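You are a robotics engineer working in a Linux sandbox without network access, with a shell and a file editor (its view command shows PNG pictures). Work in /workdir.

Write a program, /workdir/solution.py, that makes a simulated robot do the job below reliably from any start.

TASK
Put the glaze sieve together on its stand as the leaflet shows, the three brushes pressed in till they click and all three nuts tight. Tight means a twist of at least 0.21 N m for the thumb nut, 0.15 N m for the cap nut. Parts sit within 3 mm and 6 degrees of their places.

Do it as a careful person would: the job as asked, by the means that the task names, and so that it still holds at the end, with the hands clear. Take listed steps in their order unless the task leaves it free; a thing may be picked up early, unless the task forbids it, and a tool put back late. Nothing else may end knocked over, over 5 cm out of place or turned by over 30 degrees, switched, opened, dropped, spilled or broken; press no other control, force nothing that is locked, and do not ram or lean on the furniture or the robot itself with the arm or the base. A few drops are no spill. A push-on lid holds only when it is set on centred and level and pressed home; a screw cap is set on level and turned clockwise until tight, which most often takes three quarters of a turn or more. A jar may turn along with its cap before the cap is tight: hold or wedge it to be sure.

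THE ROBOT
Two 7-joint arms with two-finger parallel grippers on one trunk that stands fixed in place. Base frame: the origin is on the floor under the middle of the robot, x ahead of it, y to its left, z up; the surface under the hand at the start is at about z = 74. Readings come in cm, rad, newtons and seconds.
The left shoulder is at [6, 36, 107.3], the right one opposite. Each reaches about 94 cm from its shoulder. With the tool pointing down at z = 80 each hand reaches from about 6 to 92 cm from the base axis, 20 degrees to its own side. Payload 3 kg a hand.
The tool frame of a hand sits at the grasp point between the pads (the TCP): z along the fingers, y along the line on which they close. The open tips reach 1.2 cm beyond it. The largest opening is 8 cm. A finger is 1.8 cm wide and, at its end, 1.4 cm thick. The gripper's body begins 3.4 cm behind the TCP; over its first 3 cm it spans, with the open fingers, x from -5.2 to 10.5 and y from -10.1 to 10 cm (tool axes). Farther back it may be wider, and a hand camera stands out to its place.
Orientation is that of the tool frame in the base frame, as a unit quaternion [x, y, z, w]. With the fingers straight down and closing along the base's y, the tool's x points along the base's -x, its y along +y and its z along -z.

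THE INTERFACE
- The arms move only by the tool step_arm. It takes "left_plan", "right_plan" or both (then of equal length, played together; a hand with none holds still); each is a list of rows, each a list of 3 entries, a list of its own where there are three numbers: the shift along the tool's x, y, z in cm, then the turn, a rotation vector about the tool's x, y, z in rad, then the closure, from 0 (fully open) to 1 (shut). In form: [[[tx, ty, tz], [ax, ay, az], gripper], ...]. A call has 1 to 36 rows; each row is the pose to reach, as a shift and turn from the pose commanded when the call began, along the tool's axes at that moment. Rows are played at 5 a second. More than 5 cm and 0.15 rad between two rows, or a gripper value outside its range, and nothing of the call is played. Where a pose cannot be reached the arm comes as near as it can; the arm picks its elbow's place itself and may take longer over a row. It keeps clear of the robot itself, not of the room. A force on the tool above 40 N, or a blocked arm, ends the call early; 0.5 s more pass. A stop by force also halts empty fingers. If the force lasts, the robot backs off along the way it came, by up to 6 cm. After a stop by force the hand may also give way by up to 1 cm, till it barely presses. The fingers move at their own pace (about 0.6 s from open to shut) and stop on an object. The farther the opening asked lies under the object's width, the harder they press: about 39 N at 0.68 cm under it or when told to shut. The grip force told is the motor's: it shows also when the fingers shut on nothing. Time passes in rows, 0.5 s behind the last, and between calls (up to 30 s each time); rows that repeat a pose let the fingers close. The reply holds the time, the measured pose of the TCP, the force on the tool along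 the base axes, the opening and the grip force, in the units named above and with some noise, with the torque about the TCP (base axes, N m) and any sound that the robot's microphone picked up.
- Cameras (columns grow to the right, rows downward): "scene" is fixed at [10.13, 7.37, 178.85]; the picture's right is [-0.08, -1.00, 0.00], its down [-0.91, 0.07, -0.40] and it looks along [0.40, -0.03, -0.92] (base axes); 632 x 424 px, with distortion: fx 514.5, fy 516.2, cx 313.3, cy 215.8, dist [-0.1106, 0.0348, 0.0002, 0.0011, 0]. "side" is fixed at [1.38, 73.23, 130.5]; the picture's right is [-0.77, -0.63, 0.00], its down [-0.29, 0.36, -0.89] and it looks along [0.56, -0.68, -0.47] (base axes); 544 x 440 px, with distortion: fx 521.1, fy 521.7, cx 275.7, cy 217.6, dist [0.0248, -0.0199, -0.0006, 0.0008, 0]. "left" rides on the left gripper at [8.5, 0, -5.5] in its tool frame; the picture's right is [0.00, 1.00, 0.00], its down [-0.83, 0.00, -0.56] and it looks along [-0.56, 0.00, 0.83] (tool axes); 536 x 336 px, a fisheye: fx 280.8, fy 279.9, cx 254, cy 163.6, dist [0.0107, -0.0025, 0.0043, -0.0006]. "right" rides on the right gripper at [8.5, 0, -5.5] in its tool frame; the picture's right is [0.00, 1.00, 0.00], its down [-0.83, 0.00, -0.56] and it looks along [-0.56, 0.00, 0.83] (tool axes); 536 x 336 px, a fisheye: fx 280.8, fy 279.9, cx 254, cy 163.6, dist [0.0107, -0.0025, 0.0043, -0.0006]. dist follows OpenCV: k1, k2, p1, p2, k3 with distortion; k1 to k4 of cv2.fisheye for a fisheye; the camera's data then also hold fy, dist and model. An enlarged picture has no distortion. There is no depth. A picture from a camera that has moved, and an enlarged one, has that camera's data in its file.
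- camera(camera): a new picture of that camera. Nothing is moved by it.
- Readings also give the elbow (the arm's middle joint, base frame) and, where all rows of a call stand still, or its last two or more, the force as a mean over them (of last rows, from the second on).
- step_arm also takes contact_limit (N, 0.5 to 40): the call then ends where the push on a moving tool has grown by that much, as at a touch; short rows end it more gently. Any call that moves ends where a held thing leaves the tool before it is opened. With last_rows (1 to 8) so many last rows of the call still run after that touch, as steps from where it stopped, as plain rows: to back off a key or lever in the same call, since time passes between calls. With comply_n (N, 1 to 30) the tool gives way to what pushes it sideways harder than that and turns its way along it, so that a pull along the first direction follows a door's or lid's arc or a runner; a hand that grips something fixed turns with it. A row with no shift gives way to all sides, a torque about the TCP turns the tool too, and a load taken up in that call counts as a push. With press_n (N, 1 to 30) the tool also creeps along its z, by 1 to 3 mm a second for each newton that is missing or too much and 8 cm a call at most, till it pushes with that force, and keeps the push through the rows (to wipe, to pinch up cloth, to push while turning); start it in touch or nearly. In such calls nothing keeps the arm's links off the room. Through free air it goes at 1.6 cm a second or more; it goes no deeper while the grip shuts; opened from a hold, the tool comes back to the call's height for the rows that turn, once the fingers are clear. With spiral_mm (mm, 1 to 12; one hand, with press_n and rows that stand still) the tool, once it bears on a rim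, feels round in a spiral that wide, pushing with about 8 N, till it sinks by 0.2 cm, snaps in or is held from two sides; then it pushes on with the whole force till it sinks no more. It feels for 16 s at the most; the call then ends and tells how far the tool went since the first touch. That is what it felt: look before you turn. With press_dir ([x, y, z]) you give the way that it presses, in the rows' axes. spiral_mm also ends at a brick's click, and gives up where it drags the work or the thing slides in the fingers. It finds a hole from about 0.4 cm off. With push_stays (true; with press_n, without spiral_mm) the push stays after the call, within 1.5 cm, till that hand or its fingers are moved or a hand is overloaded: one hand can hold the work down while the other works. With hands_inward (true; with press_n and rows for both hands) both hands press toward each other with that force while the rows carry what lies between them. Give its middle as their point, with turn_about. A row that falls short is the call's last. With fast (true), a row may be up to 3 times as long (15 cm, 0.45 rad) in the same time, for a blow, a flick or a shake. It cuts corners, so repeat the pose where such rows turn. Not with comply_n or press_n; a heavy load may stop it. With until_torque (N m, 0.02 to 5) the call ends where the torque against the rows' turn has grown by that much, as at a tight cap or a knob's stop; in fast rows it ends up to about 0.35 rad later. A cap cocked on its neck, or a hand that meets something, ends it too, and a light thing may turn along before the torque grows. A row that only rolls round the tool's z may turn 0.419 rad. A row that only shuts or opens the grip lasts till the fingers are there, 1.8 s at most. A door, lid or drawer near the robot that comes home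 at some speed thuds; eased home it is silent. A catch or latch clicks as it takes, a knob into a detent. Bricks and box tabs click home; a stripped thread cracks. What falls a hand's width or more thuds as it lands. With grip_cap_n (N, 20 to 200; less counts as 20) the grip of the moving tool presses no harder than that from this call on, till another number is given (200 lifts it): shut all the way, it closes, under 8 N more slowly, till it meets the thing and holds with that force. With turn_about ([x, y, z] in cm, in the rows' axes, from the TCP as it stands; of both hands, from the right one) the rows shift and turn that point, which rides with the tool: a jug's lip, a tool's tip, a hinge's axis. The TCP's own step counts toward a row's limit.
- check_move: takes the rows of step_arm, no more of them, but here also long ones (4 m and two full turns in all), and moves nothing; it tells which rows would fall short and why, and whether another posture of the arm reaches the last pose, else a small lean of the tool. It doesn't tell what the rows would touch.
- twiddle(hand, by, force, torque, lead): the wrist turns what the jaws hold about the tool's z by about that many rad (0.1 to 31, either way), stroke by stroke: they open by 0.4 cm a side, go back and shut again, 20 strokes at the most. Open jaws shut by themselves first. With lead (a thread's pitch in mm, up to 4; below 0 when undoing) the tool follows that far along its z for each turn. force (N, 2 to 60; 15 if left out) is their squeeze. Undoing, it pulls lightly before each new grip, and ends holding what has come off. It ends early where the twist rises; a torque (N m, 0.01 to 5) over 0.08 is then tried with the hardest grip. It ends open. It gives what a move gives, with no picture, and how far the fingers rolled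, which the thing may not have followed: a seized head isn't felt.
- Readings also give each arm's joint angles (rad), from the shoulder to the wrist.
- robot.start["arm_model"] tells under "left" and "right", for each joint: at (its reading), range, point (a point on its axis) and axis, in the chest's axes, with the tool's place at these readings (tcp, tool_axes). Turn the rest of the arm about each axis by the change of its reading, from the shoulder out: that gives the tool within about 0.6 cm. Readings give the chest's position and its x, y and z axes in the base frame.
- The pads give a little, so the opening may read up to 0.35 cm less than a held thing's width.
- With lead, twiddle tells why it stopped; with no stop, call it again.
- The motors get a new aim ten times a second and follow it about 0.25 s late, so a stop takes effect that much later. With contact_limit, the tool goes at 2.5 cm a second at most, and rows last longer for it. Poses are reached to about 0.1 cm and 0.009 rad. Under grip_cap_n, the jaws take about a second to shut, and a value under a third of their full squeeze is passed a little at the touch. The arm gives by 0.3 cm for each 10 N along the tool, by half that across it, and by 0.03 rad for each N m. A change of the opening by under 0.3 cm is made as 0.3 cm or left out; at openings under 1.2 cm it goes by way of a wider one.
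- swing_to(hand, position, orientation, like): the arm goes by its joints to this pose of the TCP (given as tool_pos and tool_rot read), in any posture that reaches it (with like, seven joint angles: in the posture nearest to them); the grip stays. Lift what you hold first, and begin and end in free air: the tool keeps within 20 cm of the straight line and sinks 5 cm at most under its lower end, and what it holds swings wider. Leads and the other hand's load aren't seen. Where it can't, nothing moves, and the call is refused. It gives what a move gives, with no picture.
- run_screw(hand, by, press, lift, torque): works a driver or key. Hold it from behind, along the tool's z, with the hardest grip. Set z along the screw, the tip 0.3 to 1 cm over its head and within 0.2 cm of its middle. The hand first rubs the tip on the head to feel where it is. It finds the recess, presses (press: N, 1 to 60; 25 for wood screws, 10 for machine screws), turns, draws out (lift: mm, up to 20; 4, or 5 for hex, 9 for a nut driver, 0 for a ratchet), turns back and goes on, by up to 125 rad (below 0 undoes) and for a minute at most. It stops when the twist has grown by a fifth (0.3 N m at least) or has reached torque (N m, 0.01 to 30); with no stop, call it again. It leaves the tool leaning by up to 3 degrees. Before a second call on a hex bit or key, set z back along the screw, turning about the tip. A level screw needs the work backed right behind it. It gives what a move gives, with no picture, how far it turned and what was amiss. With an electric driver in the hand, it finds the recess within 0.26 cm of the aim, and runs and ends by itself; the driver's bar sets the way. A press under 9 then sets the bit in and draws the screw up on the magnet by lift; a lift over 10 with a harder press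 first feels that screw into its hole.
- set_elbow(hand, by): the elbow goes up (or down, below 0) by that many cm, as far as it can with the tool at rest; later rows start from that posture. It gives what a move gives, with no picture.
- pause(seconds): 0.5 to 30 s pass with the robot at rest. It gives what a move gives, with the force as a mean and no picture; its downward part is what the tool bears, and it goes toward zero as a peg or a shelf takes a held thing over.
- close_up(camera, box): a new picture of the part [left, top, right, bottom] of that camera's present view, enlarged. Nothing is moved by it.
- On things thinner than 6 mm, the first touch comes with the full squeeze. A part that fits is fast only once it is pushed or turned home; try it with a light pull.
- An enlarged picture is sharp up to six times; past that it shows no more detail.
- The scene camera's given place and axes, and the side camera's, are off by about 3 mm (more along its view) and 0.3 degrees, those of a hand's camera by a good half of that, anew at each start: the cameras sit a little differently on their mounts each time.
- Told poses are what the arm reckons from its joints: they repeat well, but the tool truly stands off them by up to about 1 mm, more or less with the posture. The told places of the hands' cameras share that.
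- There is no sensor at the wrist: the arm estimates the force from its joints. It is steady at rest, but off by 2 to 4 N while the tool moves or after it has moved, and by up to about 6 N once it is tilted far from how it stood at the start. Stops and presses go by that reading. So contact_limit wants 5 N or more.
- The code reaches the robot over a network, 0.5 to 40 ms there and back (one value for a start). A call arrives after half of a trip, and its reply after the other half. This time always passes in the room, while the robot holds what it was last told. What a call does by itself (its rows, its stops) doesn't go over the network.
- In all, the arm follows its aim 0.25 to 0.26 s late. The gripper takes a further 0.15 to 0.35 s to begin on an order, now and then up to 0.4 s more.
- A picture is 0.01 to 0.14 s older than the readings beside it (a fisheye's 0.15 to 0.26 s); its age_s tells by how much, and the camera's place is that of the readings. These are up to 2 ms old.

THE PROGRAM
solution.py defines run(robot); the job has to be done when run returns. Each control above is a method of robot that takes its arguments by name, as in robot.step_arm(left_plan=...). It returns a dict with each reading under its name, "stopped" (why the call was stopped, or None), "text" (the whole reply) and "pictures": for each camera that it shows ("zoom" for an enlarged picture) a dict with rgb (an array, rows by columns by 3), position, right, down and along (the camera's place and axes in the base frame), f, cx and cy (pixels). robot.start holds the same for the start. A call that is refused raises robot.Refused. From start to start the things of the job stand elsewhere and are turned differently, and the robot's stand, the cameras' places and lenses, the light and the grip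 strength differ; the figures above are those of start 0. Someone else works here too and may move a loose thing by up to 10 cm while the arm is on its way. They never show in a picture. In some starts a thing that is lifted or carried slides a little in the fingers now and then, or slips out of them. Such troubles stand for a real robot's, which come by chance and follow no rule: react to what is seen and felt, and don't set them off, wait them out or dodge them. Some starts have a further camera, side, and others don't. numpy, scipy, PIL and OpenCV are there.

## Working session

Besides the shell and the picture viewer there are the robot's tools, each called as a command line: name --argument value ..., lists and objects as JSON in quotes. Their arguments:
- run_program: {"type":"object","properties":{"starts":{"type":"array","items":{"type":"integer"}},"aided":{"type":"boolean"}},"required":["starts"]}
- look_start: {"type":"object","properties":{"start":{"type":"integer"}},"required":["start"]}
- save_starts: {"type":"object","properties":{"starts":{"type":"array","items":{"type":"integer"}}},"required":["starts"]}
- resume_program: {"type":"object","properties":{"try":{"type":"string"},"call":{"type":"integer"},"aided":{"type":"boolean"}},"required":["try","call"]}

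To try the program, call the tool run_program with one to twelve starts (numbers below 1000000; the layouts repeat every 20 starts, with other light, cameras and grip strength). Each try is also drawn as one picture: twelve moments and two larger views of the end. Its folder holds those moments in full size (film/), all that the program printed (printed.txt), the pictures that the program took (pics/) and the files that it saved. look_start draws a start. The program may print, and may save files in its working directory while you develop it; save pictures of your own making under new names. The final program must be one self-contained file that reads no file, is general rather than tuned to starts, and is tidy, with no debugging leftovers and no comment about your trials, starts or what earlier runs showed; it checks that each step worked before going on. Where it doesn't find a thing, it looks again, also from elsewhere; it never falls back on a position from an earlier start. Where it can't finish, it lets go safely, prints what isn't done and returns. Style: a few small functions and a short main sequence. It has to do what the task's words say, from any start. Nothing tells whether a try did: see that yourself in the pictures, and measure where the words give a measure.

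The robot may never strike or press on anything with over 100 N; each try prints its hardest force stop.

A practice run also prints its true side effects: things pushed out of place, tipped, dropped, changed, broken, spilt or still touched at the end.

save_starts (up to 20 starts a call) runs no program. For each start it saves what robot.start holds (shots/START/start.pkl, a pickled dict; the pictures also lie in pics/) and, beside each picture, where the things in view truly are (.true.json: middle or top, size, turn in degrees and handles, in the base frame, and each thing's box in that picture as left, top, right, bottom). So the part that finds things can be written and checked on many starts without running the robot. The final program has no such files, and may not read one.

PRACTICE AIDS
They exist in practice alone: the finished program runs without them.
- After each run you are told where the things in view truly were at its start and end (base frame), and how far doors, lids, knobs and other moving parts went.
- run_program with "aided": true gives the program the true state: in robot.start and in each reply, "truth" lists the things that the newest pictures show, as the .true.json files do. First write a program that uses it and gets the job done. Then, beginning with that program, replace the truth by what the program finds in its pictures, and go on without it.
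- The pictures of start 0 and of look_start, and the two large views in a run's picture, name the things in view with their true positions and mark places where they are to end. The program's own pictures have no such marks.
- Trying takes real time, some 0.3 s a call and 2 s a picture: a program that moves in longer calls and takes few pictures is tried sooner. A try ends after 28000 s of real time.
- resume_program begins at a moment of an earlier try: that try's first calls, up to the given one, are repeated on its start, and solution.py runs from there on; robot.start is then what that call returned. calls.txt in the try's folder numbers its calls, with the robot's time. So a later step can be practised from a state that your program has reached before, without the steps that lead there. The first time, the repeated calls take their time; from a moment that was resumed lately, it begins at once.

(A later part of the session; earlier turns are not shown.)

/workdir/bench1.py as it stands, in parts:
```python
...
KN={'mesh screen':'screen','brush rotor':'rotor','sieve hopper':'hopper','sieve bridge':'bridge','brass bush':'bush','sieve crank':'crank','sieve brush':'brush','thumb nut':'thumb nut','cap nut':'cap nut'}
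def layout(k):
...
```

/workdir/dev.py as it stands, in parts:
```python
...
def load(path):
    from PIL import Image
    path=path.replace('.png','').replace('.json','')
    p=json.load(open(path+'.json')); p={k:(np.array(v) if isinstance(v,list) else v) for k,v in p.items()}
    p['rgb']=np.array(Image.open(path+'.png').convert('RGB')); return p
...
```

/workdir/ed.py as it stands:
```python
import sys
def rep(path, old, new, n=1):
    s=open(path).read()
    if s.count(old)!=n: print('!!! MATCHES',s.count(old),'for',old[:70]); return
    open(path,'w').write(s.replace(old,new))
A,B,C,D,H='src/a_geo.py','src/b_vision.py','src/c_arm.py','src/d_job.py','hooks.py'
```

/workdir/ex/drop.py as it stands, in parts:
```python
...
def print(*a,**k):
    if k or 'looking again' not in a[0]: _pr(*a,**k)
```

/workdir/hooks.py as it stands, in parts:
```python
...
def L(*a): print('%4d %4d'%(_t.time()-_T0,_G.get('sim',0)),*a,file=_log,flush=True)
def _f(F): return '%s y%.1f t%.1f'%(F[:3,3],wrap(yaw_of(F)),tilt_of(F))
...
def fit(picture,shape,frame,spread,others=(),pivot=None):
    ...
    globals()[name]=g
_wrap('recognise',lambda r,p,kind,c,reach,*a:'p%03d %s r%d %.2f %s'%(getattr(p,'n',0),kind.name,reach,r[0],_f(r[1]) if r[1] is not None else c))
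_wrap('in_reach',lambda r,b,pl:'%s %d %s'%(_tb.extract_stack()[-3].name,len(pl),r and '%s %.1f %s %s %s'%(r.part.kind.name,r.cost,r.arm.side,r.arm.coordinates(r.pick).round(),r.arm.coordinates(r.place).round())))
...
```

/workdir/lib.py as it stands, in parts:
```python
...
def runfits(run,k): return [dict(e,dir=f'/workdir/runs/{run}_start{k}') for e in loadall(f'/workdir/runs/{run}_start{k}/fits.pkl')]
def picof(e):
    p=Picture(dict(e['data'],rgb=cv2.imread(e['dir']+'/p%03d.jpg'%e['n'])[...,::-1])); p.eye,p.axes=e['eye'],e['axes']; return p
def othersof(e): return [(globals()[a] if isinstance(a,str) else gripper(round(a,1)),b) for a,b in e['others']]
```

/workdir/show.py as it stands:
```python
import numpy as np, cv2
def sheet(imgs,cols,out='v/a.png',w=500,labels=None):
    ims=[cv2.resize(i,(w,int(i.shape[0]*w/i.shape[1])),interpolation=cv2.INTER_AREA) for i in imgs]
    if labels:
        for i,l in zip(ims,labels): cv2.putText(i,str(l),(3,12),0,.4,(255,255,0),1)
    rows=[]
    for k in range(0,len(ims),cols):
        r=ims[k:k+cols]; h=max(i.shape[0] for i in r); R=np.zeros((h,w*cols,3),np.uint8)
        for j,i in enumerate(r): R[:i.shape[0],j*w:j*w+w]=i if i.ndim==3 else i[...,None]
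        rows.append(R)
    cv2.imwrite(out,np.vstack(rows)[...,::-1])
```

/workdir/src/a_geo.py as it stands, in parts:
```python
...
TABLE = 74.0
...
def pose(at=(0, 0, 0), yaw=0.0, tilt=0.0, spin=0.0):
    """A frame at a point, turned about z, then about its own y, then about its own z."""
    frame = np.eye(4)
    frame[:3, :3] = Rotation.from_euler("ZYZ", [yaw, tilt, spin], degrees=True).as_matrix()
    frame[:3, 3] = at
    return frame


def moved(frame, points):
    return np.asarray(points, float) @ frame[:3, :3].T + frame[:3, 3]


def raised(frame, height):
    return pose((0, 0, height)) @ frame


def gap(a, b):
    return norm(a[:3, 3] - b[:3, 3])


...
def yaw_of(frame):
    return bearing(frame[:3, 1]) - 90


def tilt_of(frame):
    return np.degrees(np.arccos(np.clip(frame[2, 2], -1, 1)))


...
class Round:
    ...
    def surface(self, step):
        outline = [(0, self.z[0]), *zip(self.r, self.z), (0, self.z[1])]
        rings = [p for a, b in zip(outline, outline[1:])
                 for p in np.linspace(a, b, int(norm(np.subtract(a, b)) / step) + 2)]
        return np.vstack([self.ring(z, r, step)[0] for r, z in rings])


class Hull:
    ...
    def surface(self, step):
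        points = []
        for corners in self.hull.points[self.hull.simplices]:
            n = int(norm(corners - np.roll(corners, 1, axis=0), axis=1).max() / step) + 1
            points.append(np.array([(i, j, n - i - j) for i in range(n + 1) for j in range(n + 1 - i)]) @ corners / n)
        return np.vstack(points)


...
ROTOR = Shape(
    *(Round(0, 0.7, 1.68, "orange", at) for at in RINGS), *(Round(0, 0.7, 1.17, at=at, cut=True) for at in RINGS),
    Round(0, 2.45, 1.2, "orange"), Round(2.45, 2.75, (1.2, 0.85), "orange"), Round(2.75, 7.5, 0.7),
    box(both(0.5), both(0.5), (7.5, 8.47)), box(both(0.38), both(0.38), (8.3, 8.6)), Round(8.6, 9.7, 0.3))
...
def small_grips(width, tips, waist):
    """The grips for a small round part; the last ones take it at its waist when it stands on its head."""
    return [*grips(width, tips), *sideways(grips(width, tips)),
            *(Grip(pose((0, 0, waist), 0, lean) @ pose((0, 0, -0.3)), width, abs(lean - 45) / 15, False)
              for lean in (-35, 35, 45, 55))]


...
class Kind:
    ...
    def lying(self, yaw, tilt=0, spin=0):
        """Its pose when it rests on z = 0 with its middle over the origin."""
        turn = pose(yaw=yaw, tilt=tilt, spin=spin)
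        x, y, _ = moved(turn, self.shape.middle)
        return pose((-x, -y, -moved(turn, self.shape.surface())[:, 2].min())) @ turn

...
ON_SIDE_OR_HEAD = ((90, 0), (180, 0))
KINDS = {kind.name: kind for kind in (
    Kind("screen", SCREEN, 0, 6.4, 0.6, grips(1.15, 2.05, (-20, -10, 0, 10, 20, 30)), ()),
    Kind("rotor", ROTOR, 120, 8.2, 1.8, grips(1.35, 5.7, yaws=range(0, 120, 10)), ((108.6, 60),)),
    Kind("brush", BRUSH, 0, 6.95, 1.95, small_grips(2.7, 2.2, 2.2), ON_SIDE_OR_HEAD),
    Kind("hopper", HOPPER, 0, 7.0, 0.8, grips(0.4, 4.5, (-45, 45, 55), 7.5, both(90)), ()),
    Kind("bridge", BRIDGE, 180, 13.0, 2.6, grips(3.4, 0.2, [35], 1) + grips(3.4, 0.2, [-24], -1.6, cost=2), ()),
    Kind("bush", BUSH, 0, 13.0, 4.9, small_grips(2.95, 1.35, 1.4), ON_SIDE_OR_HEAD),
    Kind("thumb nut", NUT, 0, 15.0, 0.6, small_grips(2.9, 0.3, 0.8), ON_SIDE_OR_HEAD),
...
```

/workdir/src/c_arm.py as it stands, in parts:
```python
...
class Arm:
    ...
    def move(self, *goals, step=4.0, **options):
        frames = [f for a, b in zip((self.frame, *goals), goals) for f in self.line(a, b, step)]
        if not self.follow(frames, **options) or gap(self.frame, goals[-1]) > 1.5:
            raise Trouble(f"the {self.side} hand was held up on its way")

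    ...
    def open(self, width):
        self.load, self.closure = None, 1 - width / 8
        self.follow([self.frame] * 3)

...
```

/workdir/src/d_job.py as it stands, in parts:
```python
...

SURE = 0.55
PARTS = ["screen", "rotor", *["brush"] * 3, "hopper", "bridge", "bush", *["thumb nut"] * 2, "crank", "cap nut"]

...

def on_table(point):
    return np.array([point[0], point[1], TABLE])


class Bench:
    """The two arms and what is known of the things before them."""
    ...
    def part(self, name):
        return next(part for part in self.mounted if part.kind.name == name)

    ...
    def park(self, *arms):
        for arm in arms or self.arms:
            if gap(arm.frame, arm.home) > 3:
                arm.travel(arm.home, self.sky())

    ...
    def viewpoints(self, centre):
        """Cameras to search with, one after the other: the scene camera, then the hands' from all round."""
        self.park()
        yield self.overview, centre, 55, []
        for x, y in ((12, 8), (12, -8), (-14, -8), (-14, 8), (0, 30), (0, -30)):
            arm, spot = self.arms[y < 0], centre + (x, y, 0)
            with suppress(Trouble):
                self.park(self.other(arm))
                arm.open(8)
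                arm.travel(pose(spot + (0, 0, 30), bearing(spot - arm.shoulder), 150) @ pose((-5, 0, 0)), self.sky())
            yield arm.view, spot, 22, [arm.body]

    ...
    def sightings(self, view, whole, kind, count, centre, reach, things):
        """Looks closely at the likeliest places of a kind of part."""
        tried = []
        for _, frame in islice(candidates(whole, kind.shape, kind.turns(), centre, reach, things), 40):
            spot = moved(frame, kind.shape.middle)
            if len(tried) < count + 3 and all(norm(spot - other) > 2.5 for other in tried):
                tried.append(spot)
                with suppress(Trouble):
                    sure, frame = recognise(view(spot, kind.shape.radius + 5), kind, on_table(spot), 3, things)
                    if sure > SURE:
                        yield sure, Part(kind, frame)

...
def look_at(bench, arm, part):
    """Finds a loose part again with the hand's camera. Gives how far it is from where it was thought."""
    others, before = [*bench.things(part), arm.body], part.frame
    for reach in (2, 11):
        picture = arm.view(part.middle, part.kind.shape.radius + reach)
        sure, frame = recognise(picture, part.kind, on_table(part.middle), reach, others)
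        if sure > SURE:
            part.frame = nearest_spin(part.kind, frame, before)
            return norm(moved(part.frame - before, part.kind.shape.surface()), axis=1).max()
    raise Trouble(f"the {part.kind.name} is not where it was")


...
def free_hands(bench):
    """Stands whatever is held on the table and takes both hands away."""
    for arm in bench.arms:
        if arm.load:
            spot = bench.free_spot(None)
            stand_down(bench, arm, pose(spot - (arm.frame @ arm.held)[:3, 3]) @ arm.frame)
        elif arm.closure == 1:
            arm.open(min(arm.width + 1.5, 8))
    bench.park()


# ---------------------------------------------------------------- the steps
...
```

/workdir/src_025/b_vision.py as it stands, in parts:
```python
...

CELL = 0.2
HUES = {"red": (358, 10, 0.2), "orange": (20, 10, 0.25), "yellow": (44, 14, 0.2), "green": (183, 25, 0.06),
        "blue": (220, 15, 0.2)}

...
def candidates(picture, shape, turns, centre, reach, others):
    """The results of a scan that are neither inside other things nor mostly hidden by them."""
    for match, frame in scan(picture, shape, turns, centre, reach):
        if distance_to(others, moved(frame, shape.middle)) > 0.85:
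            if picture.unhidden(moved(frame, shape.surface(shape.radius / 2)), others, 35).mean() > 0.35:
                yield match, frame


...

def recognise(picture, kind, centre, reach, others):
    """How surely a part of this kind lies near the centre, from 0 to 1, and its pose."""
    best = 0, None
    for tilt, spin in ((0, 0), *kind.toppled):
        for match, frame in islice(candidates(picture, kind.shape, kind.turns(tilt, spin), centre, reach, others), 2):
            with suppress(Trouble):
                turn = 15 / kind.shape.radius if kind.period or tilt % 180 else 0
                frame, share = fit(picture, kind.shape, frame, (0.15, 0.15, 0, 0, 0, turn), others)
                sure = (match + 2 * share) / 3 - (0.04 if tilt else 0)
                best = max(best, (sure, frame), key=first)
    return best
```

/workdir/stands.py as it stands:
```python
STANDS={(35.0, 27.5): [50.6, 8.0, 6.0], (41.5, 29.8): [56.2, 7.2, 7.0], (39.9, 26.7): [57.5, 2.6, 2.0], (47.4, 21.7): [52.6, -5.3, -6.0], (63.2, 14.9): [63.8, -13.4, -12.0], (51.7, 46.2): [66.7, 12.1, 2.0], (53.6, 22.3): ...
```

```bash
cd /workdir && sed -n '219,250p' runs/032_start109/log.txt | cut -c1-150 | grep -v "nut\|bush\|crank\|hopper\|bridge"; echo; sed -n '113,200p' runs/032_start103/log.txt | grep "rotor" | cut -c1-150; echo;  sed -n '113,200p' runs/032_start112/log.txt | grep "rotor" | cut -c1-150; echo; sed -n '164,300p' runs/032_start115/log.txt | grep "recognise.*brush" | cut -c1-150; ls runs/032_start109/pics | grep scene
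```

```text
 557  517 DROPPED brush from h1.5 [ 55.18 -20.99] [([53.1, -22.8, 75.3], 78)]
 557  517 set_in TROUBLE the brush slipped
 561  528 free_hands ok
 563  528 recognise p156 brush r3 0.51 [ 54.47 -23.98  75.4 ] y138.6 t90.0
 563  528 recognise p157 brush r3 0.41 [72.41 -4.27 75.4 ] y21.8 t90.0
 623  606 recognise p183 brush r3 0.48 [72.18 -4.42 75.4 ] y24.9 t90.0
 623  606 fit_brush TROUBLE the brush is nowhere to be seen

 290  217 DROPPED rotor from h2.2 [ 41.84 -19.92] [([40.9, -21.2, 78.9], 0)]
 290  217 set_in TROUBLE the rotor slipped

 304  248 set_in TROUBLE the rotor slipped
 324  256 recognise p084 rotor r3 0.48 [ 45.14 -17.96  74.  ] y44.9 t0.0
 326  256 recognise p085 rotor r3 0.49 [ 45.14 -17.95  74.  ] y44.9 t0.0
 328  256 recognise p086 rotor r3 0.46 [ 44.89 -18.34  74.  ] y41.8 t0.0
 331  256 recognise p087 rotor r3 0.38 [ 44.47 -18.12  74.  ] y32.2 t0.0
 415  336 recognise p114 rotor r3 0.38 [ 44.78 -18.76  74.  ] y38.0 t0.0
 418  338 recognise p115 rotor r3 0.33 [ 45.09 -19.    74.  ] y26.8 t0.0

 415  315 recognise p123 brush r3 0.82 [ 37.93 -18.41  74.  ] y0.0 t0.0
 416  315 recognise p124 brush r3 0.79 [ 52.72 -34.99  74.  ] y0.0 t0.0
 417  315 recognise p125 brush r3 0.49 [59.12  9.46 75.4 ] y-15.0 t90.0
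 475  380 recognise p151 brush r3 0.50 [59.06  9.67 75.4 ] y-22.5 t90.0
 489  404 recognise p152 brush r2 0.75 [ 38.04 -18.46  74.  ] y0.0 t0.0
 535  464 recognise p156 brush r2 0.76 [ 52.83 -34.91  74.  ] y0.0 t0.0
 547  485 recognise p157 brush r3 0.80 [ 51.22 -22.79  74.  ] y0.0 t0.0
 548  485 recognise p158 brush r3 0.48 [59.1   9.47 75.4 ] y-15.2 t90.0
 600  549 recognise p183 brush r3 0.48 [59.04  9.65 75.4 ] y-22.6 t90.0
 613  573 recognise p184 brush r2 0.76 [ 51.32 -22.77  74.  ] y0.0 t0.0
 656  631 recognise p188 brush r3 0.48 [59.11  9.47 75.4 ] y-15.3 t90.0
 709  696 recognise p214 brush r3 0.49 [59.06  9.67 75.4 ] y-22.6 t90.0
000_scene.json
000_scene.png
008_scene.json
008_scene.png
013_scene.json
013_scene.png
033_scene.json
033_scene.png
109_scene.json
109_scene.png
204_scene.json
204_scene.png
302_scene.json
302_scene.png
444_scene.json
444_scene.png
```

```bash
cd /workdir && python3 - <<'E'
from lib import *
ims=[]
for s in (103,112,109,115):
    f=sorted(glob.glob(f'runs/032_start{s}/pics/*_scene.png'))[-1]; ims.append(cv2.imread(f)[...,::-1].copy())
sheet(ims,2,'v/a.png',632,['103','112','109','115'])
E
```

```text
(no output)
```

View /workdir/v/a.png

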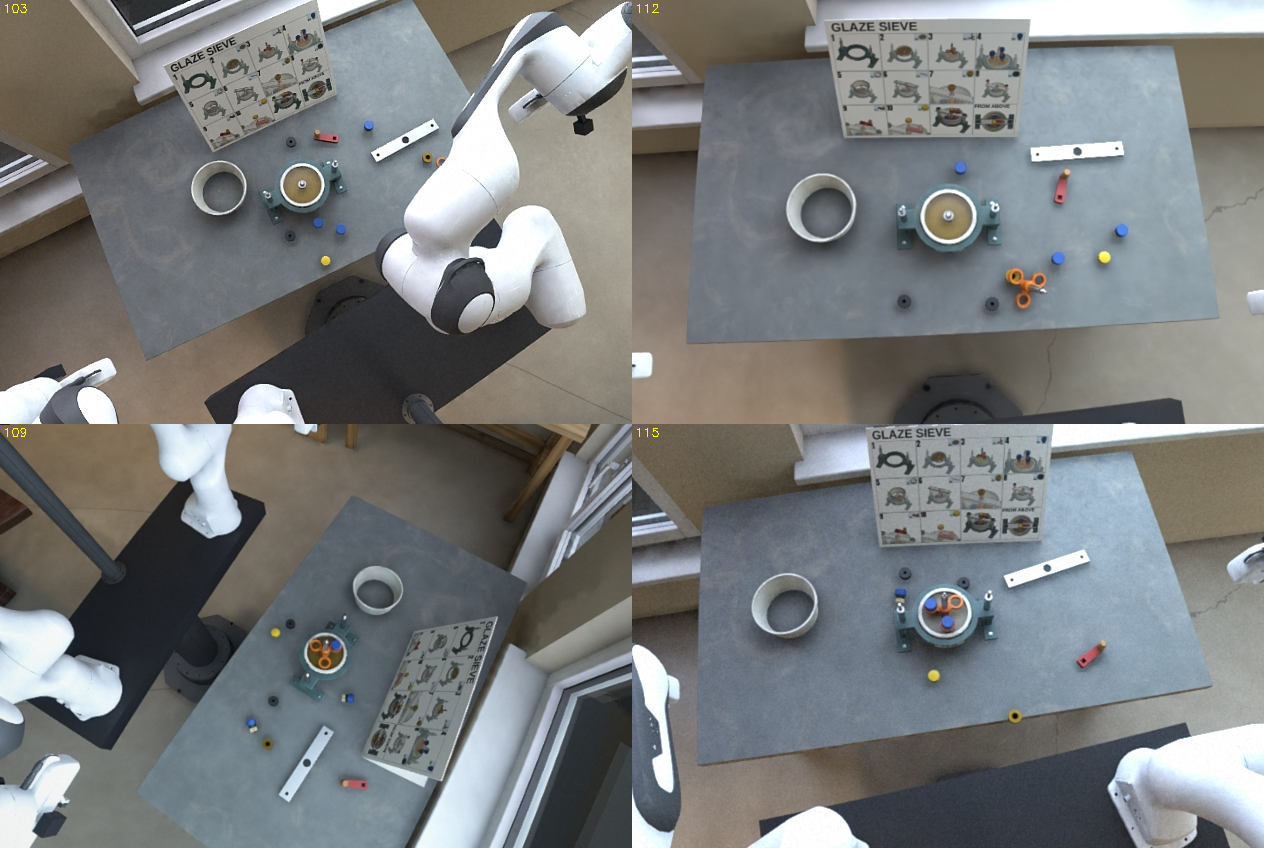

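```bash
cd /workdir && cat > t20.py <<'E'
from lib import *
E=runfits('032',112)
for n in (84,85,86,114):
    es=[e for e in E if e['n']==n and e['shape']=='ROTOR']; e=max(es,key=lambda e:e['share']); p=picof(e); oth=othersof(e)
    t=[t for t in e['truth'] if 'rotor' in t['name']][0]
    F=e['out']; print(n,e['share'],t['centre'],t['tilt'])
    for sp in ((.5,.5,.5,8,8,5),(.3,.3,.3,12,12,5)):
        t0=time.time(); G=F
        for i in range(3):
            G,s=fit(p,ROTOR,G,sp,oth); print('  ',sp,round(s,2),moved(G,ROTOR.middle),round(tilt_of(G)),'low %.2f'%moved(G,ROTOR.surface())[:,2].min(),'%.1fs'%(time.time()-t0))
    # leaning templates
    kind=KINDS['rotor']; t0=time.time()
    c=on=np.r_[moved(F,ROTOR.middle)[:2],74]
    for tilt in (12,22):
        turns=[kind.lying(yaw,tilt,yaw_of(F)+d-yaw) for yaw in range(0,360,30) for d in (-10,0,10)]
        for m,G in islice(candidates(p,ROTOR,turns,c,3,oth),2):
            G,s=fit(p,ROTOR,G,(.15,.15,.15,4,4,3),oth); print('  T',tilt,round(m,2),round(s,2),moved(G,ROTOR.middle),round(tilt_of(G)),'low %.2f'%moved(G,ROTOR.surface())[:,2].min(),'%.1fs'%(time.time()-t0))
E
OMP_NUM_THREADS=1 python3 t20.py; grep -c . /tmp/b0 /tmp/b1; pgrep -f bench3
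```

```text
84 0.503421627980958 [43.9, -19.9, 79.6] 23
   (0.5, 0.5, 0.5, 8, 8, 5) 0.53 [ 45.58 -17.11  78.72] 4 low 73.64 0.2s
   (0.5, 0.5, 0.5, 8, 8, 5) 0.54 [ 45.29 -17.27  78.6 ] 5 low 73.28 0.4s
   (0.5, 0.5, 0.5, 8, 8, 5) 0.55 [ 45.28 -17.09  78.4 ] 7 low 72.98 0.6s
   (0.3, 0.3, 0.3, 12, 12, 5) 0.64 [ 44.45 -18.9   78.81] 22 low 72.67 0.2s
   (0.3, 0.3, 0.3, 12, 12, 5) 0.66 [ 44.36 -18.81  78.81] 22 low 72.73 0.4s
   (0.3, 0.3, 0.3, 12, 12, 5) 0.67 [ 44.36 -18.82  78.8 ] 22 low 72.72 0.7s
  T 12 0.5 0.6 [ 44.66 -18.16  79.73] 15 low 73.89 0.6s
  T 12 0.4 0.51 [ 46.   -16.63  79.66] 9 low 74.21 0.8s
  T 22 0.5 0.66 [ 44.2  -18.65  80.28] 24 low 74.16 1.4s
  T 22 0.35 0.52 [ 44.49 -15.45  79.79] 26 low 73.71 1.5s
85 0.503243999921302 [43.9, -19.9, 79.6] 23
   (0.5, 0.5, 0.5, 8, 8, 5) 0.56 [ 45.53 -17.24  78.73] 3 low 73.65 0.1s
   (0.5, 0.5, 0.5, 8, 8, 5) 0.56 [ 45.53 -17.01  78.58] 5 low 73.43 0.3s
   (0.5, 0.5, 0.5, 8, 8, 5) 0.56 [ 45.53 -17.    78.51] 6 low 73.35 0.5s
   (0.3, 0.3, 0.3, 12, 12, 5) 0.63 [ 44.51 -18.85  78.82] 21 low 72.72 0.2s
   (0.3, 0.3, 0.3, 12, 12, 5) 0.69 [ 44.36 -18.81  78.78] 22 low 72.71 0.4s
   (0.3, 0.3, 0.3, 12, 12, 5) 0.7 [ 44.37 -18.81  78.76] 22 low 72.68 0.7s
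  T 12 0.48 0.59 [ 44.64 -18.24  79.69] 15 low 73.87 0.7s
  T 12 0.39 0.52 [ 46.02 -17.03  79.59] 6 low 74.38 0.8s
  T 22 0.52 0.67 [ 44.2  -18.63  80.28] 24 low 74.16 1.4s
  T 22 0.35 0.53 [ 44.55 -15.64  79.89] 23 low 73.86 1.5s
86 0.4632981821830904 [43.9, -19.9, 79.6] 23
   (0.5, 0.5, 0.5, 8, 8, 5) 0.55 [ 45.54 -17.85  78.75] 1 low 73.83 0.2s
   (0.5, 0.5, 0.5, 8, 8, 5) 0.55 [ 45.54 -17.87  78.69] 1 low 73.78 0.4s
   (0.5, 0.5, 0.5, 8, 8, 5) 0.54 [ 45.55 -17.87  78.65] 0 low 73.76 0.5s
   (0.3, 0.3, 0.3, 12, 12, 5) 0.54 [ 45.32 -18.17  78.85] 6 low 73.50 0.2s
   (0.3, 0.3, 0.3, 12, 12, 5) 0.67 [ 44.33 -18.79  78.73] 22 low 72.64 0.4s
   (0.3, 0.3, 0.3, 12, 12, 5) 0.69 [ 44.37 -18.82  78.74] 22 low 72.65 0.6s
  T 12 0.48 0.62 [ 44.36 -18.55  79.66] 19 low 73.67 0.7s
  T 12 0.43 0.54 [ 45.03 -18.41  79.91] 14 low 73.99 0.8s
  T 22 0.47 0.67 [ 44.22 -18.58  80.34] 23 low 74.25 1.4s
  T 22 0.32 0.53 [ 45.48 -15.28  79.51] 27 low 73.70 1.5s
114 0.4607437350702465 [43.9, -19.9, 79.6] 23
   (0.5, 0.5, 0.5, 8, 8, 5) 0.51 [ 40.79 -17.51  75.48] 108 low 73.79 0.2s
   (0.5, 0.5, 0.5, 8, 8, 5) 0.52 [ 40.87 -17.21  75.28] 107 low 73.54 0.3s
   (0.5, 0.5, 0.5, 8, 8, 5) 0.51 [ 40.91 -17.24  75.26] 108 low 73.47 0.4s
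   (0.3, 0.3, 0.3, 12, 12, 5) 0.48 [ 40.75 -17.6   75.45] 107 low 73.66 0.1s
   (0.3, 0.3, 0.3, 12, 12, 5) 0.52 [ 40.89 -17.29  75.23] 107 low 73.43 0.2s
   (0.3, 0.3, 0.3, 12, 12, 5) 0.45 [ 40.91 -17.07  75.05] 108 low 73.47 0.3s
  T 12 0.36 0.39 [ 43.81 -17.75  79.31] 13 low 73.80 0.3s
  T 12 0.14 0.38 [ 43.43 -15.42  79.57] 11 low 74.02 0.4s
  T 22 0.33 0.4 [ 43.7  -16.84  79.48] 24 low 73.86 0.7s
  T 22 0.33 0.42 [ 42.49 -18.49  80.12] 23 low 73.90 0.8s
/tmp/b0:36
/tmp/b1:37
4949
4950
```

```bash
cd /workdir && python3 - <<'E'
from ed import *
rep(A,'small_grips(2.7, 2.2, 2.2), ON_SIDE_OR_HEAD)','small_grips(2.7, 2.2, 2.2), ((78, 0), *ON_SIDE_OR_HEAD))')
rep(A,'small_grips(2.95, 1.35, 1.4), ON_SIDE_OR_HEAD)','small_grips(2.95, 1.35, 1.4), ((71, 0), *ON_SIDE_OR_HEAD))')
rep(B,'''def recognise(picture, kind, centre, reach, others):
    """How surely a part of this kind lies near the centre, from 0 to 1, and its pose."""
    best = 0, None
''','''def fit_leaning(picture, shape, frame, others):
    """Fits a part that has come to rest with one side on another thing."""
    for _ in range(3):
        frame, share = fit(picture, shape, frame, (0.3, 0.3, 0, 12, 12, 5), others)
        ray = picture.eye - frame[:3, 3]
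        frame = pose(ray / ray[2] * (TABLE - moved(frame, shape.surface())[:, 2].min())) @ frame
    return frame, share


def recognise(picture, kind, guess, reach, others):
    """How surely a part of this kind lies within reach of a guessed pose, from 0 to 1, and its pose."""
    best, centre = (0, None), on_table(moved(guess, kind.shape.middle))
''')
rep(B,'''                best = max(best, (sure, frame), key=first)
    return best''','''                best = max(best, (sure, frame), key=first)
    for start in (guess, best[1]) if kind.shape.radius > 4 and 0.3 < best[0] < SURE + 0.05 else ():
        with suppress(Trouble):
            frame, share = fit_leaning(picture, kind.shape, start, others)
            if tilt_of(frame) > 5:
                best = max(best, (share - 0.08, frame), key=first)
    return best''')
rep(B,'CELL = 0.2\nHUES','CELL = 0.2\nSURE = 0.55\nHUES')
rep(D,'SURE = 0.55\n','')
rep(D,'''def on_table(point):
    return np.array([point[0], point[1], TABLE])


''','')
rep(A,'''def gap(a, b):''','''def on_table(point):
    return np.array([point[0], point[1], TABLE])


def gap(a, b):''')
rep(D,'kind, on_table(spot), 3, things)','kind, frame, 3, things)')
rep(D,'part.kind, on_table(part.middle), reach, others)','part.kind, before, reach, others)')
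rep(D,'((12, 8), (12, -8), (-14, -8), (-14, 8), (0, 30), (0, -30))','((12, 8), (12, -8), (-14, -8), (-14, 8), (-12, 34), (10, 32), (10, -32), (-12, -34))')
rep(D,'''            arm.open(min(arm.width + 1.5, 8))
    bench.park()''','''            arm.open(min(arm.width + 1.5, 8))
        if (rise := TABLE + 15 - arm.frame[2, 3]) > 0:
            arm.move(raised(arm.frame, rise), step=1)
    bench.park()''')
rep(H,"_f(r[1]) if r[1] is not None else c))","_f(r[1]) if r[1] is not None else c[:3,3]))")
E
cat bench2.py; cat bench1.py | head -40
```

```text
from bench1 import *
import lib
for f in ('a_geo','b_vision','c_arm','d_job'): exec(open(f'/workdir/src/{f}.py').read())
class Mock:
    def __init__(s,k): s.scene,s.Z=scene_set(k)
class B(Bench):
    def __init__(s,k):
        s.m=Mock(k); s.correction=pose(); s.stand=s.leaflet=s.scene=None; s.loose,s.mounted,s.spots=[],[],[]
    def viewpoints(s,c): yield s.overview,c,55,[]
    def overview(s,point=None,radius=0):
        if point is None: s.scene=Picture(s.m.scene,s.correction); return s.scene
        s.scene.box(point,radius); d=dict(s.m.Z[0]); v=(point-s.scene.eye)@s.scene.axes.T; f=210/radius*norm(v)
        d.update(f=f,cx=315-f*v[0]/v[2],cy=210-f*v[1]/v[2]); U=np.dstack([*np.meshgrid((np.arange(632)-d['cx'])/f,(np.arange(421)-d['cy'])/f),np.ones((421,632))])@s.scene.axes*100+s.scene.eye
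        im=s.scene.colours(U,.3)
        for z in sorted(s.m.Z,key=lambda z:-norm(Picture(z,s.correction).project(point)-(315,210)))[-4:]:
            p=Picture(z,s.correction); m=p.frames(U); im[m]=p.colours(U,.3)[m]
        d['rgb']=im; return Picture(d,s.correction)
_rec=recognise; SEEN=[]
def recognise(p,kind,*a):
    r=_rec(p,kind,*a); SEEN.append((kind,*r)); return r
if __name__=='__main__':
  for k in ALL[int(sys.argv[1])::2]:
    t0=time.time(); b=B(k); T,S=layout(k); SEEN.clear()
    try:
        b.stand=b.find_fixture("stand",STAND,on_table((58,0)),28); b.leaflet=b.find_fixture("leaflet",LEAFLET,b.stand[:3,3]+(22,0,0),18)
    except Trouble as e: print(k,e); continue
    b.correction=pose(S[:3,3]-b.stand[:3,3]); b.stand=S; b.leaflet=b.correction@b.leaflet; b.survey(); pickle.dump(b.leaflet,open(f'data/leaf{k%20}.pkl','wb'))
    out=[]; worst=0
    for t in T:
        c=[(s,F) for kind,s,F in SEEN if F is not None and kind.name==KN[t['name']] and norm((F-tpose(t))[:2,3])<1.2]
        if not c: out.append('MISS '+t['name']); continue
        s,F=max(c,key=first); worst=max(worst,norm((F-tpose(t))[:2,3]))
        if s<.65 or tilt_of(F)>5: out.append('%s %.2f t%d'%(KN[t['name']],s,tilt_of(F)))
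    for kind,s,F in SEEN:
        if s>.5 and not any(kind.name==KN[t['name']] and norm((F-tpose(t))[:2,3])<1.2 for t in T): out.append('FALSE %s %.2f %s%s'%(kind.name,s,F[:2,3].round(),' TAKEN'*any(p.frame is F for p in b.loose)))
    print(k,'%ds'%(time.time()-t0),'err %.2f'%worst,out,flush=True)
from lib import *
import json
from stands import STANDS
KN={'mesh screen':'screen','brush rotor':'rotor','sieve hopper':'hopper','sieve bridge':'bridge','brass bush':'bush','sieve crank':'crank','sieve brush':'brush','thumb nut':'thumb nut','cap nut':'cap nut'}
def layout(k):
    T=[]
    for f in glob.glob(f'/workdir/shots/{k%20}/pics/*.true.json'):
        for t in json.load(open(f))['things']:
            if t['name'] in SH and not any(t['name']==u['name'] and norm(np.subtract(t['centre'],u['centre']))<1 for u in T): T.append(t)
    if k%20 in K:
        for t in data(k%20)['truth']:
            if t['name'] in SH and not any(t['name']==u['name'] and norm(np.subtract(t['centre'],u['centre']))<1 for u in T): T.append(t)
    s=[t for t in T if t['name']=='mesh screen'][0]['centre']; st=STANDS[min(STANDS,key=lambda q:norm(np.subtract(q,s[:2])))]
    return T,pose((st[0],st[1],74),st[2])
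def scene_set(k):
    if k in K: D=data(k); return D['scene'],[z for z in D['zoom']+[D['standzoom'],D['leafzoom']] if z is not None]
    return load(f'/workdir/runs/024_start{k}/pics/008_scene.png'),[load(f) for f in sorted(glob.glob(f'/workdir/runs/024_start{k}/pics/*zoom.png'))]
ALL=K+[22,27,30,31,32,34,35,36,37,39]
def best_zoom(Z,c,r):
    ok=[]
    for z in Z:
        p=Picture(z)
        if p.frames(np.array(c)+[(r,r,0),(r,-r,0),(-r,r,0),(-r,-r,0)]).all(): ok.append(p)
    return min(ok,key=lambda p:norm(p.project(np.array(c))-p.size/2)) if ok else None
if __name__=='__main__':
    import lib
    cases=[]
    for k in ALL:
        T,S=layout(k); _,Z=scene_set(k)
        if len(T)<12: print(k,'only',len(T))
        for t in T:
            if t['name'] in('thumb nut','cap nut','brass bush','sieve brush'):
                p=best_zoom(Z,t['centre'],2)
                if p: cases.append((k,t,p,S))
    def ef(hp,loc,c):
        def f(rgb):
            light=np.log(rgb+25)
            if hp: light=light-0.8*cv2.GaussianBlur(light,(0,0),hp)
            slope=(cv2.Sobel(light,-1,1,0)+1j*cv2.Sobel(light,-1,0,1))/8; e=(abs(slope)**2).sum(axis=2)
            return (slope**2).sum(axis=2)/((cv2.dilate(e,np.ones((loc,loc))) if loc else e)+c**2)
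```

```bash
cd /workdir && cat bench3.py; cat stands.py; head -3 /tmp/b0 /tmp/b1; python3 - <<'E'
from bench1 import *
for k in range(20):
    T,S=layout(k); L=pickle.load(open(f'data/leaf{k}.pkl','rb'))
    far=sorted(T,key=lambda t:-t['centre'][0])[:4]
    print(k,S[:2,3].round(),round(yaw_of(S)),'leaf',L[:2,3].round(),round(yaw_of(L)),[(KN[t['name']][:5],round(t['centre'][0]),round(t['centre'][1])) for t in far],'minx',round(min(t['centre'][0] for t in T)))
E
```

```text
from bench1 import *
for f in ('a_geo','b_vision','c_arm','d_job'): exec(open(f'/workdir/src/{f}.py').read())
def mkarm(side):
    a=Arm.__new__(Arm); a.side=side; a.sign=1 if side=='left' else -1; a.shoulder=np.array([6,36*a.sign,107.3]); a.home=pose((35,55*a.sign,110),0,180); a.load=None
    a.readings={side+'_tool_pos':a.home[:3,3],side+'_tool_rot':[0,1,0,0],side+'_width':4}; a.reaches=lambda *g:all(norm(a.wrist_joint(f)[0]-a.shoulder)<69 for f in g); return a
def synth(k):
    from scipy.spatial import cKDTree
    r=np.random.default_rng(k); b=mkbench(k%20); old=b.stand
    b.stand=pose(r.uniform(50.5,68.5)*heading(r.uniform(-14,14))+(0,0,74),r.uniform(-13,13)); b.leaflet=b.stand@pose((r.uniform(20.5,24),r.uniform(-10,10),0),r.uniform(-6,6))
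    xy=lambda s,f:moved(f,s.surface())[:,:2]; trees=[(cKDTree(xy(STAND,b.stand)),.4),(cKDTree(xy(LEAFLET,b.leaflet)),2.3)]
    for p in b.loose:
        for n in range(2000):
            m=moved(inv(old),p.middle)+np.r_[r.uniform(-1,1,2)*(3+n/10),0]; yaw=yaw_of(p.frame)-yaw_of(old)+r.uniform(-8,8) if p.kind.name=='bridge' else r.uniform(0,360)
            f=b.stand@pose(m*(1,1,0))@p.kind.lying(yaw); P=xy(p.kind.shape,f)
            if m[0]>-20 and -41<m[1]<38 and min(norm((moved(b.stand,m)-a.shoulder)[:2]) for a in b.arms)<84 and all(t.query(P[::2])[0].min()>g for t,g in trees): break
        p.frame=f; trees.append((cKDTree(P),2.3))
    b.spots=[on_table((p.middle+q.middle)/2) for p,q in combinations(b.loose,2)]; return b
def mkbench(k):
    if k>=20: return synth(k)
    T,S=layout(k); b=Bench.__new__(Bench); b.arms=[mkarm('left'),mkarm('right')]; b.stand=S; b.mounted=[]; b.tried=[]; b.loose=[Part(KINDS[KN[t['name']]],tpose(t)) for t in T]
    try: b.leaflet=pickle.load(open(f'data/leaf{k}.pkl','rb'))
    except FileNotFoundError:
        sc,_=scene_set(k+20); b.leaflet=scan(Picture(sc),LEAFLET,[pose(yaw=y) for y in range(-32,32,2)],S[:3,3]+(22,0,0),18)[0][1]; pickle.dump(b.leaflet,open(f'data/leaf{k}.pkl','wb'))
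    b.spots=[on_table((p.middle+q.middle)/2) for p,q in combinations(b.loose,2)]; return b
LOG=[]
def pick_up(b,plan):
    LOG.append('%s%d'%(plan.arm.side[0],round(plan.arm.coordinates(plan.pick)[5]))+('(%d)'%plan.cost)*int(plan.cost>7)); b.loose.remove(plan.part); b.plan=plan; return True
def stand_down(b,arm,place):
    p=b.plan.part; p.frame=place@inv(b.plan.pick)@p.frame; b.loose.append(p); LOG.append('>'+p.kind.name[:2]+'>')
def slide(b,p): p.part.frame=p.place@inv(p.grip.hand); LOG.append('slide%s,%s(%d)>'%((p.place-p.pick)[:2,3].round(),p.arm.side[0],p.cost))
if __name__=='__main__':
  for k in (range(int(sys.argv[1]),20,2) if len(sys.argv)==2 else map(int,sys.argv[2:])):
    b=mkbench(k); out=[]
    for name,at,yaw in [('screen',(0,0),0),('rotor',(0,0),60)]+[('brush',3.3*heading(a)[:2],0) for a in (60,180,300)]+[('hopper',(0,0),0),('bridge',(0,0),90),('bush',(0,0),0),('thumb nut',(0,9.7),0),('thumb nut',(0,-9.7),0),('crank',(0,0),(-30,90,210)[k%3]),('cap nut',(0,0),0)]:
        seat=b.stand@pose((*at,KINDS[name].seat),yaw); s=name[:2]+':'
        try:
            LOG.clear(); bring_forward(b); s=''.join(LOG).upper()+s; LOG.clear(); part=fetch(b,name,seat).part; b.loose.append(part); s+=''.join(LOG)
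        except Trouble as e: s+='FAIL'; part=min((p for p in b.loose if p.kind.name==name),key=lambda p:gap(p.frame,b.stand)); s+=str(part.middle[:2].round())+str(moved(inv(b.stand),part.middle)[:2].round())
        b.loose.remove(part); part.frame=seat; b.mounted.append(part); out.append(s)
    print(k,*out,flush=True)
STANDS={(35.0, 27.5): [50.6, 8.0, 6.0], (41.5, 29.8): [56.2, 7.2, 7.0], (39.9, 26.7): [57.5, 2.6, 2.0], (47.4, 21.7): [52.6, -5.3, -6.0], (63.2, 14.9): [63.8, -13.4, -12.0], (51.7, 46.2): [66.7, 12.1, 2.0], (53.6, 22.3): [65.3, 4.1, -7.0], (38.6, 37.7): [50.7, 12.3, -1.0], (51.3, 29.7): [60.7, 13.2, -13.0], (48.3, 28.8): [63.1, 4.3, -5.0], (49.1, 31.5): [57.4, -2.3, -11.0], (48.5, 24.3): [63.0, 7.1, 9.0], (46.8, 28.5): [61.0, -2.1, -3.0], (53.6, 24.1): [66.1, 0.9, -10.0], (44.5, 14.5): [54.9, -9.2, -9.0], (43.0, 28.6): [51.8, -0.1, -4.0], (36.8, 13.2): [51.3, -3.1, -6.0], (47.1, 36.3): [62.9, 13.0, 3.0], (63.3, 34.3): [67.8, 1.1, -11.0], (45.5, 38.0): [55.4, 5.3, -4.0]}
==> /tmp/b0 <==
4 L-45>HO>R-10>BR>R10(14)>TH>sc:l-20 ro:r0 br:r10 br:r10 br:r10 ho:r55 br:slide[-2. -0.],r(15)>r-24(7) bu:r0 th:r0 th:r-20 cr:r0>cr>r10 ca:r0
20 sc:l0 ro:r0 br:r10(8) br:r10 br:r10 ho:l55 br:r-24(7) bu:r0 th:l-10 th:r-35 cr:r10(7) ca:r-20
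22 R-10>TH>sc:l0 ro:r0 br:r10 br:r20 br:r10 ho:l55 br:r-24 bu:r0 th:r-10 th:r0 cr:r0 ca:l-35

==> /tmp/b1 <==
18 R0>BU>L-20(8)>CR>L-45>HO>L-45>HO>L-45>HO>L-45>HO>sc:l-10 L-45>HO>L0>BR>L0>TH>ro:r-10 br:l10 br:r10 br:r10 ho:l55 br:r-24 bu:r-10 th:l0 th:r-10 cr:r0>cr>r0 ca:l-20
21 L0>CR>sc:l0 ro:r-10 br:l10 br:r20 br:r10 ho:l55 br:slide[-2. -1.],r(23)>slide[-2. -1.],r(21)>r-24(9) bu:FAIL[82. -1.][17. -6.] th:l0 th:r0 cr:r0 ca:l-10
23 R0(10)>TH>sc:l0 ro:r0 br:l20 br:r10 br:r10 ho:l55 br:r-24 bu:r0 th:l-20 th:r0 cr:r-10>cr>l10 ca:l0
0 [51.  8.] 6 leaf [74. 11.] 5 [('bridg', 73, -25), ('crank', 69, 4), ('brush', 66, -7), ('brush', 62, 11)] minx 35
1 [56.  7.] 7 leaf [78. 19.] 5 [('bridg', 75, -15), ('bush', 74, 3), ('crank', 71, 16), ('rotor', 61, -12)] minx 37
2 [58.  3.] 2 leaf [80.  4.] 5 [('brush', 81, -28), ('brush', 80, -22), ('brush', 76, -15), ('thumb', 73, 1)] minx 40
3 [53. -5.] -6 leaf [76. -9.] -5 [('thumb', 67, -10), ('hoppe', 65, 15), ('crank', 63, -20), ('brush', 59, -32)] minx 32
4 [ 64. -13.] -12 leaf [ 85. -20.] -12 [('thumb', 82, -8), ('hoppe', 79, 5), ('brush', 79, -24), ('thumb', 74, -22)] minx 45
5 [67. 12.] 2 leaf [88. 17.] 6 [('cap n', 82, -8), ('crank', 78, 10), ('brush', 76, 2), ('hoppe', 73, 35)] minx 48
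6 [65.  4.] -7 leaf [86. -8.] -2 [('hoppe', 87, 29), ('brush', 76, 8), ('cap n', 76, 13), ('brush', 76, -6)] minx 45
7 [51. 12.] -1 leaf [69. 15.] 0 [('brush', 69, -12), ('crank', 69, -19), ('cap n', 65, 23), ('thumb', 62, -2)] minx 31
8 [61. 13.] -13 leaf [81. 10.] -13 [('crank', 72, 23), ('hoppe', 72, 39), ('bridg', 70, -19), ('thumb', 62, -2)] minx 38
9 [63.  4.] -5 leaf [85.  4.] 0 [('crank', 86, -24), ('brush', 73, -4), ('bridg', 72, -25), ('hoppe', 68, 31)] minx 42
10 [57. -2.] -11 leaf [82.  1.] -8 [('crank', 73, -38), ('brush', 72, -2), ('cap n', 69, 4), ('hoppe', 67, 19)] minx 39
11 [63.  7.] 9 leaf [87.  7.] 10 [('bush', 86, -18), ('brush', 80, 18), ('bridg', 73, -24), ('cap n', 71, -9)] minx 42
12 [61. -2.] -3 leaf [83. -0.] -5 [('bridg', 75, -35), ('brush', 73, -6), ('thumb', 73, -1), ('crank', 67, -29)] minx 40
13 [66.  1.] -10 leaf [87. -3.] -11 [('hoppe', 80, 24), ('crank', 78, -5), ('bridg', 76, -20), ('thumb', 67, 27)] minx 43
14 [55. -9.] -9 leaf [ 77. -12.] -12 [('brush', 69, -31), ('bridg', 68, -15), ('hoppe', 66, 24), ('rotor', 60, -36)] minx 32
15 [52. -0.] -4 leaf [73. -9.] -10 [('thumb', 67, 7), ('hoppe', 63, 36), ('thumb', 61, -7), ('bridg', 61, -28)] minx 26
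16 [51. -3.] -6 leaf [73. -7.] -3 [('thumb', 68, 3), ('bridg', 67, -15), ('crank', 63, -34), ('brush', 57, -18)] minx 32
17 [63. 13.] 3 leaf [84. 18.] 1 [('bridg', 76, -12), ('crank', 74, 15), ('brush', 73, 3), ('brush', 71, -12)] minx 44
18 [68.  1.] -11 leaf [ 90. -10.] -12 [('hoppe', 88, 26), ('crank', 82, 0), ('bush', 78, -10), ('thumb', 77, 12)] minx 46
19 [55.  5.] -4 leaf [78. 10.] -8 [('brush', 80, -19), ('hoppe', 65, 28), ('bridg', 56, -35), ('brush', 54, -8)] minx 36
```

```bash
cd /workdir && pkill -f bench3; grep -c . /tmp/b0 /tmp/b1; grep -h FAIL /tmp/b0 /tmp/b1 | awk '{printf $1" "}'; echo; grep -h "HO>.*HO>\|BR>.*BR>.*BR>.*BR>" /tmp/b0 /tmp/b1 | cut -c1-150; cat top.py; python3 top.py 42 46 64 74 76 82 21 41
```

```text
/tmp/b0:38
/tmp/b1:39
42 46 64 74 76 82 21 41 
42 R-35>BR>R-20>BR>R-35(8)>BR>R-24>BR>R-10>BU>R-24>BR>R-24>BR>sc:l0 ro:r0 br:l10 br:l10 br:r10 ho:l55 br:r-24 bu:r-20 th:r0 th:FAIL[78. -2.][13. -2.] 
46 R10>BR>L-45>HO>R-45>HO>R-45>HO>R45>HO>sc:r0 R0(10)>CA>R-45>HO>R45>HO>R45>HO>R45>HO>ro:r0 br:r10 br:r-35 br:FAIL[53. -3.][-14.   9.] ho:r55 br:r-24 
18 R0>BU>L-20(8)>CR>L-45>HO>L-45>HO>L-45>HO>L-45>HO>sc:l-10 L-45>HO>L0>BR>L0>TH>ro:r-10 br:l10 br:r10 br:r10 ho:l55 br:r-24 bu:r-10 th:l0 th:r-10 cr:r
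from bench3 import *
ims=[]
for k in map(int,sys.argv[1:]):
    b=mkbench(k); im=np.full((420,560,3),255,np.uint8)
    px=lambda p:np.c_[280-p[:,1]*5,(104-p[:,0])*5].astype(int)
    for x in range(30,101,10): cv2.line(im,(0,(104-x)*5),(560,(104-x)*5),(225,225,225)); cv2.putText(im,str(x),(0,(104-x)*5),0,.35,(0,0,0))
    for y in range(-50,51,10): cv2.line(im,(280-y*5,0),(280-y*5,420),(225,225,225) if y else (150,150,150))
    for sh,F in b.things():
        c={'green':(0,130,130),'yellow':(200,170,0),'orange':(255,120,0),'blue':(0,0,255),'white':(150,150,150),'black':(0,0,0),'red':(255,0,0),None:(190,190,160)}[sh.colour]
        for u in px(moved(F,sh.surface())): cv2.circle(im,tuple(map(int,u)),1,c,-1)
    ims.append(im)
sheet(ims,3,'v/a.png',460,sys.argv[1:])
```

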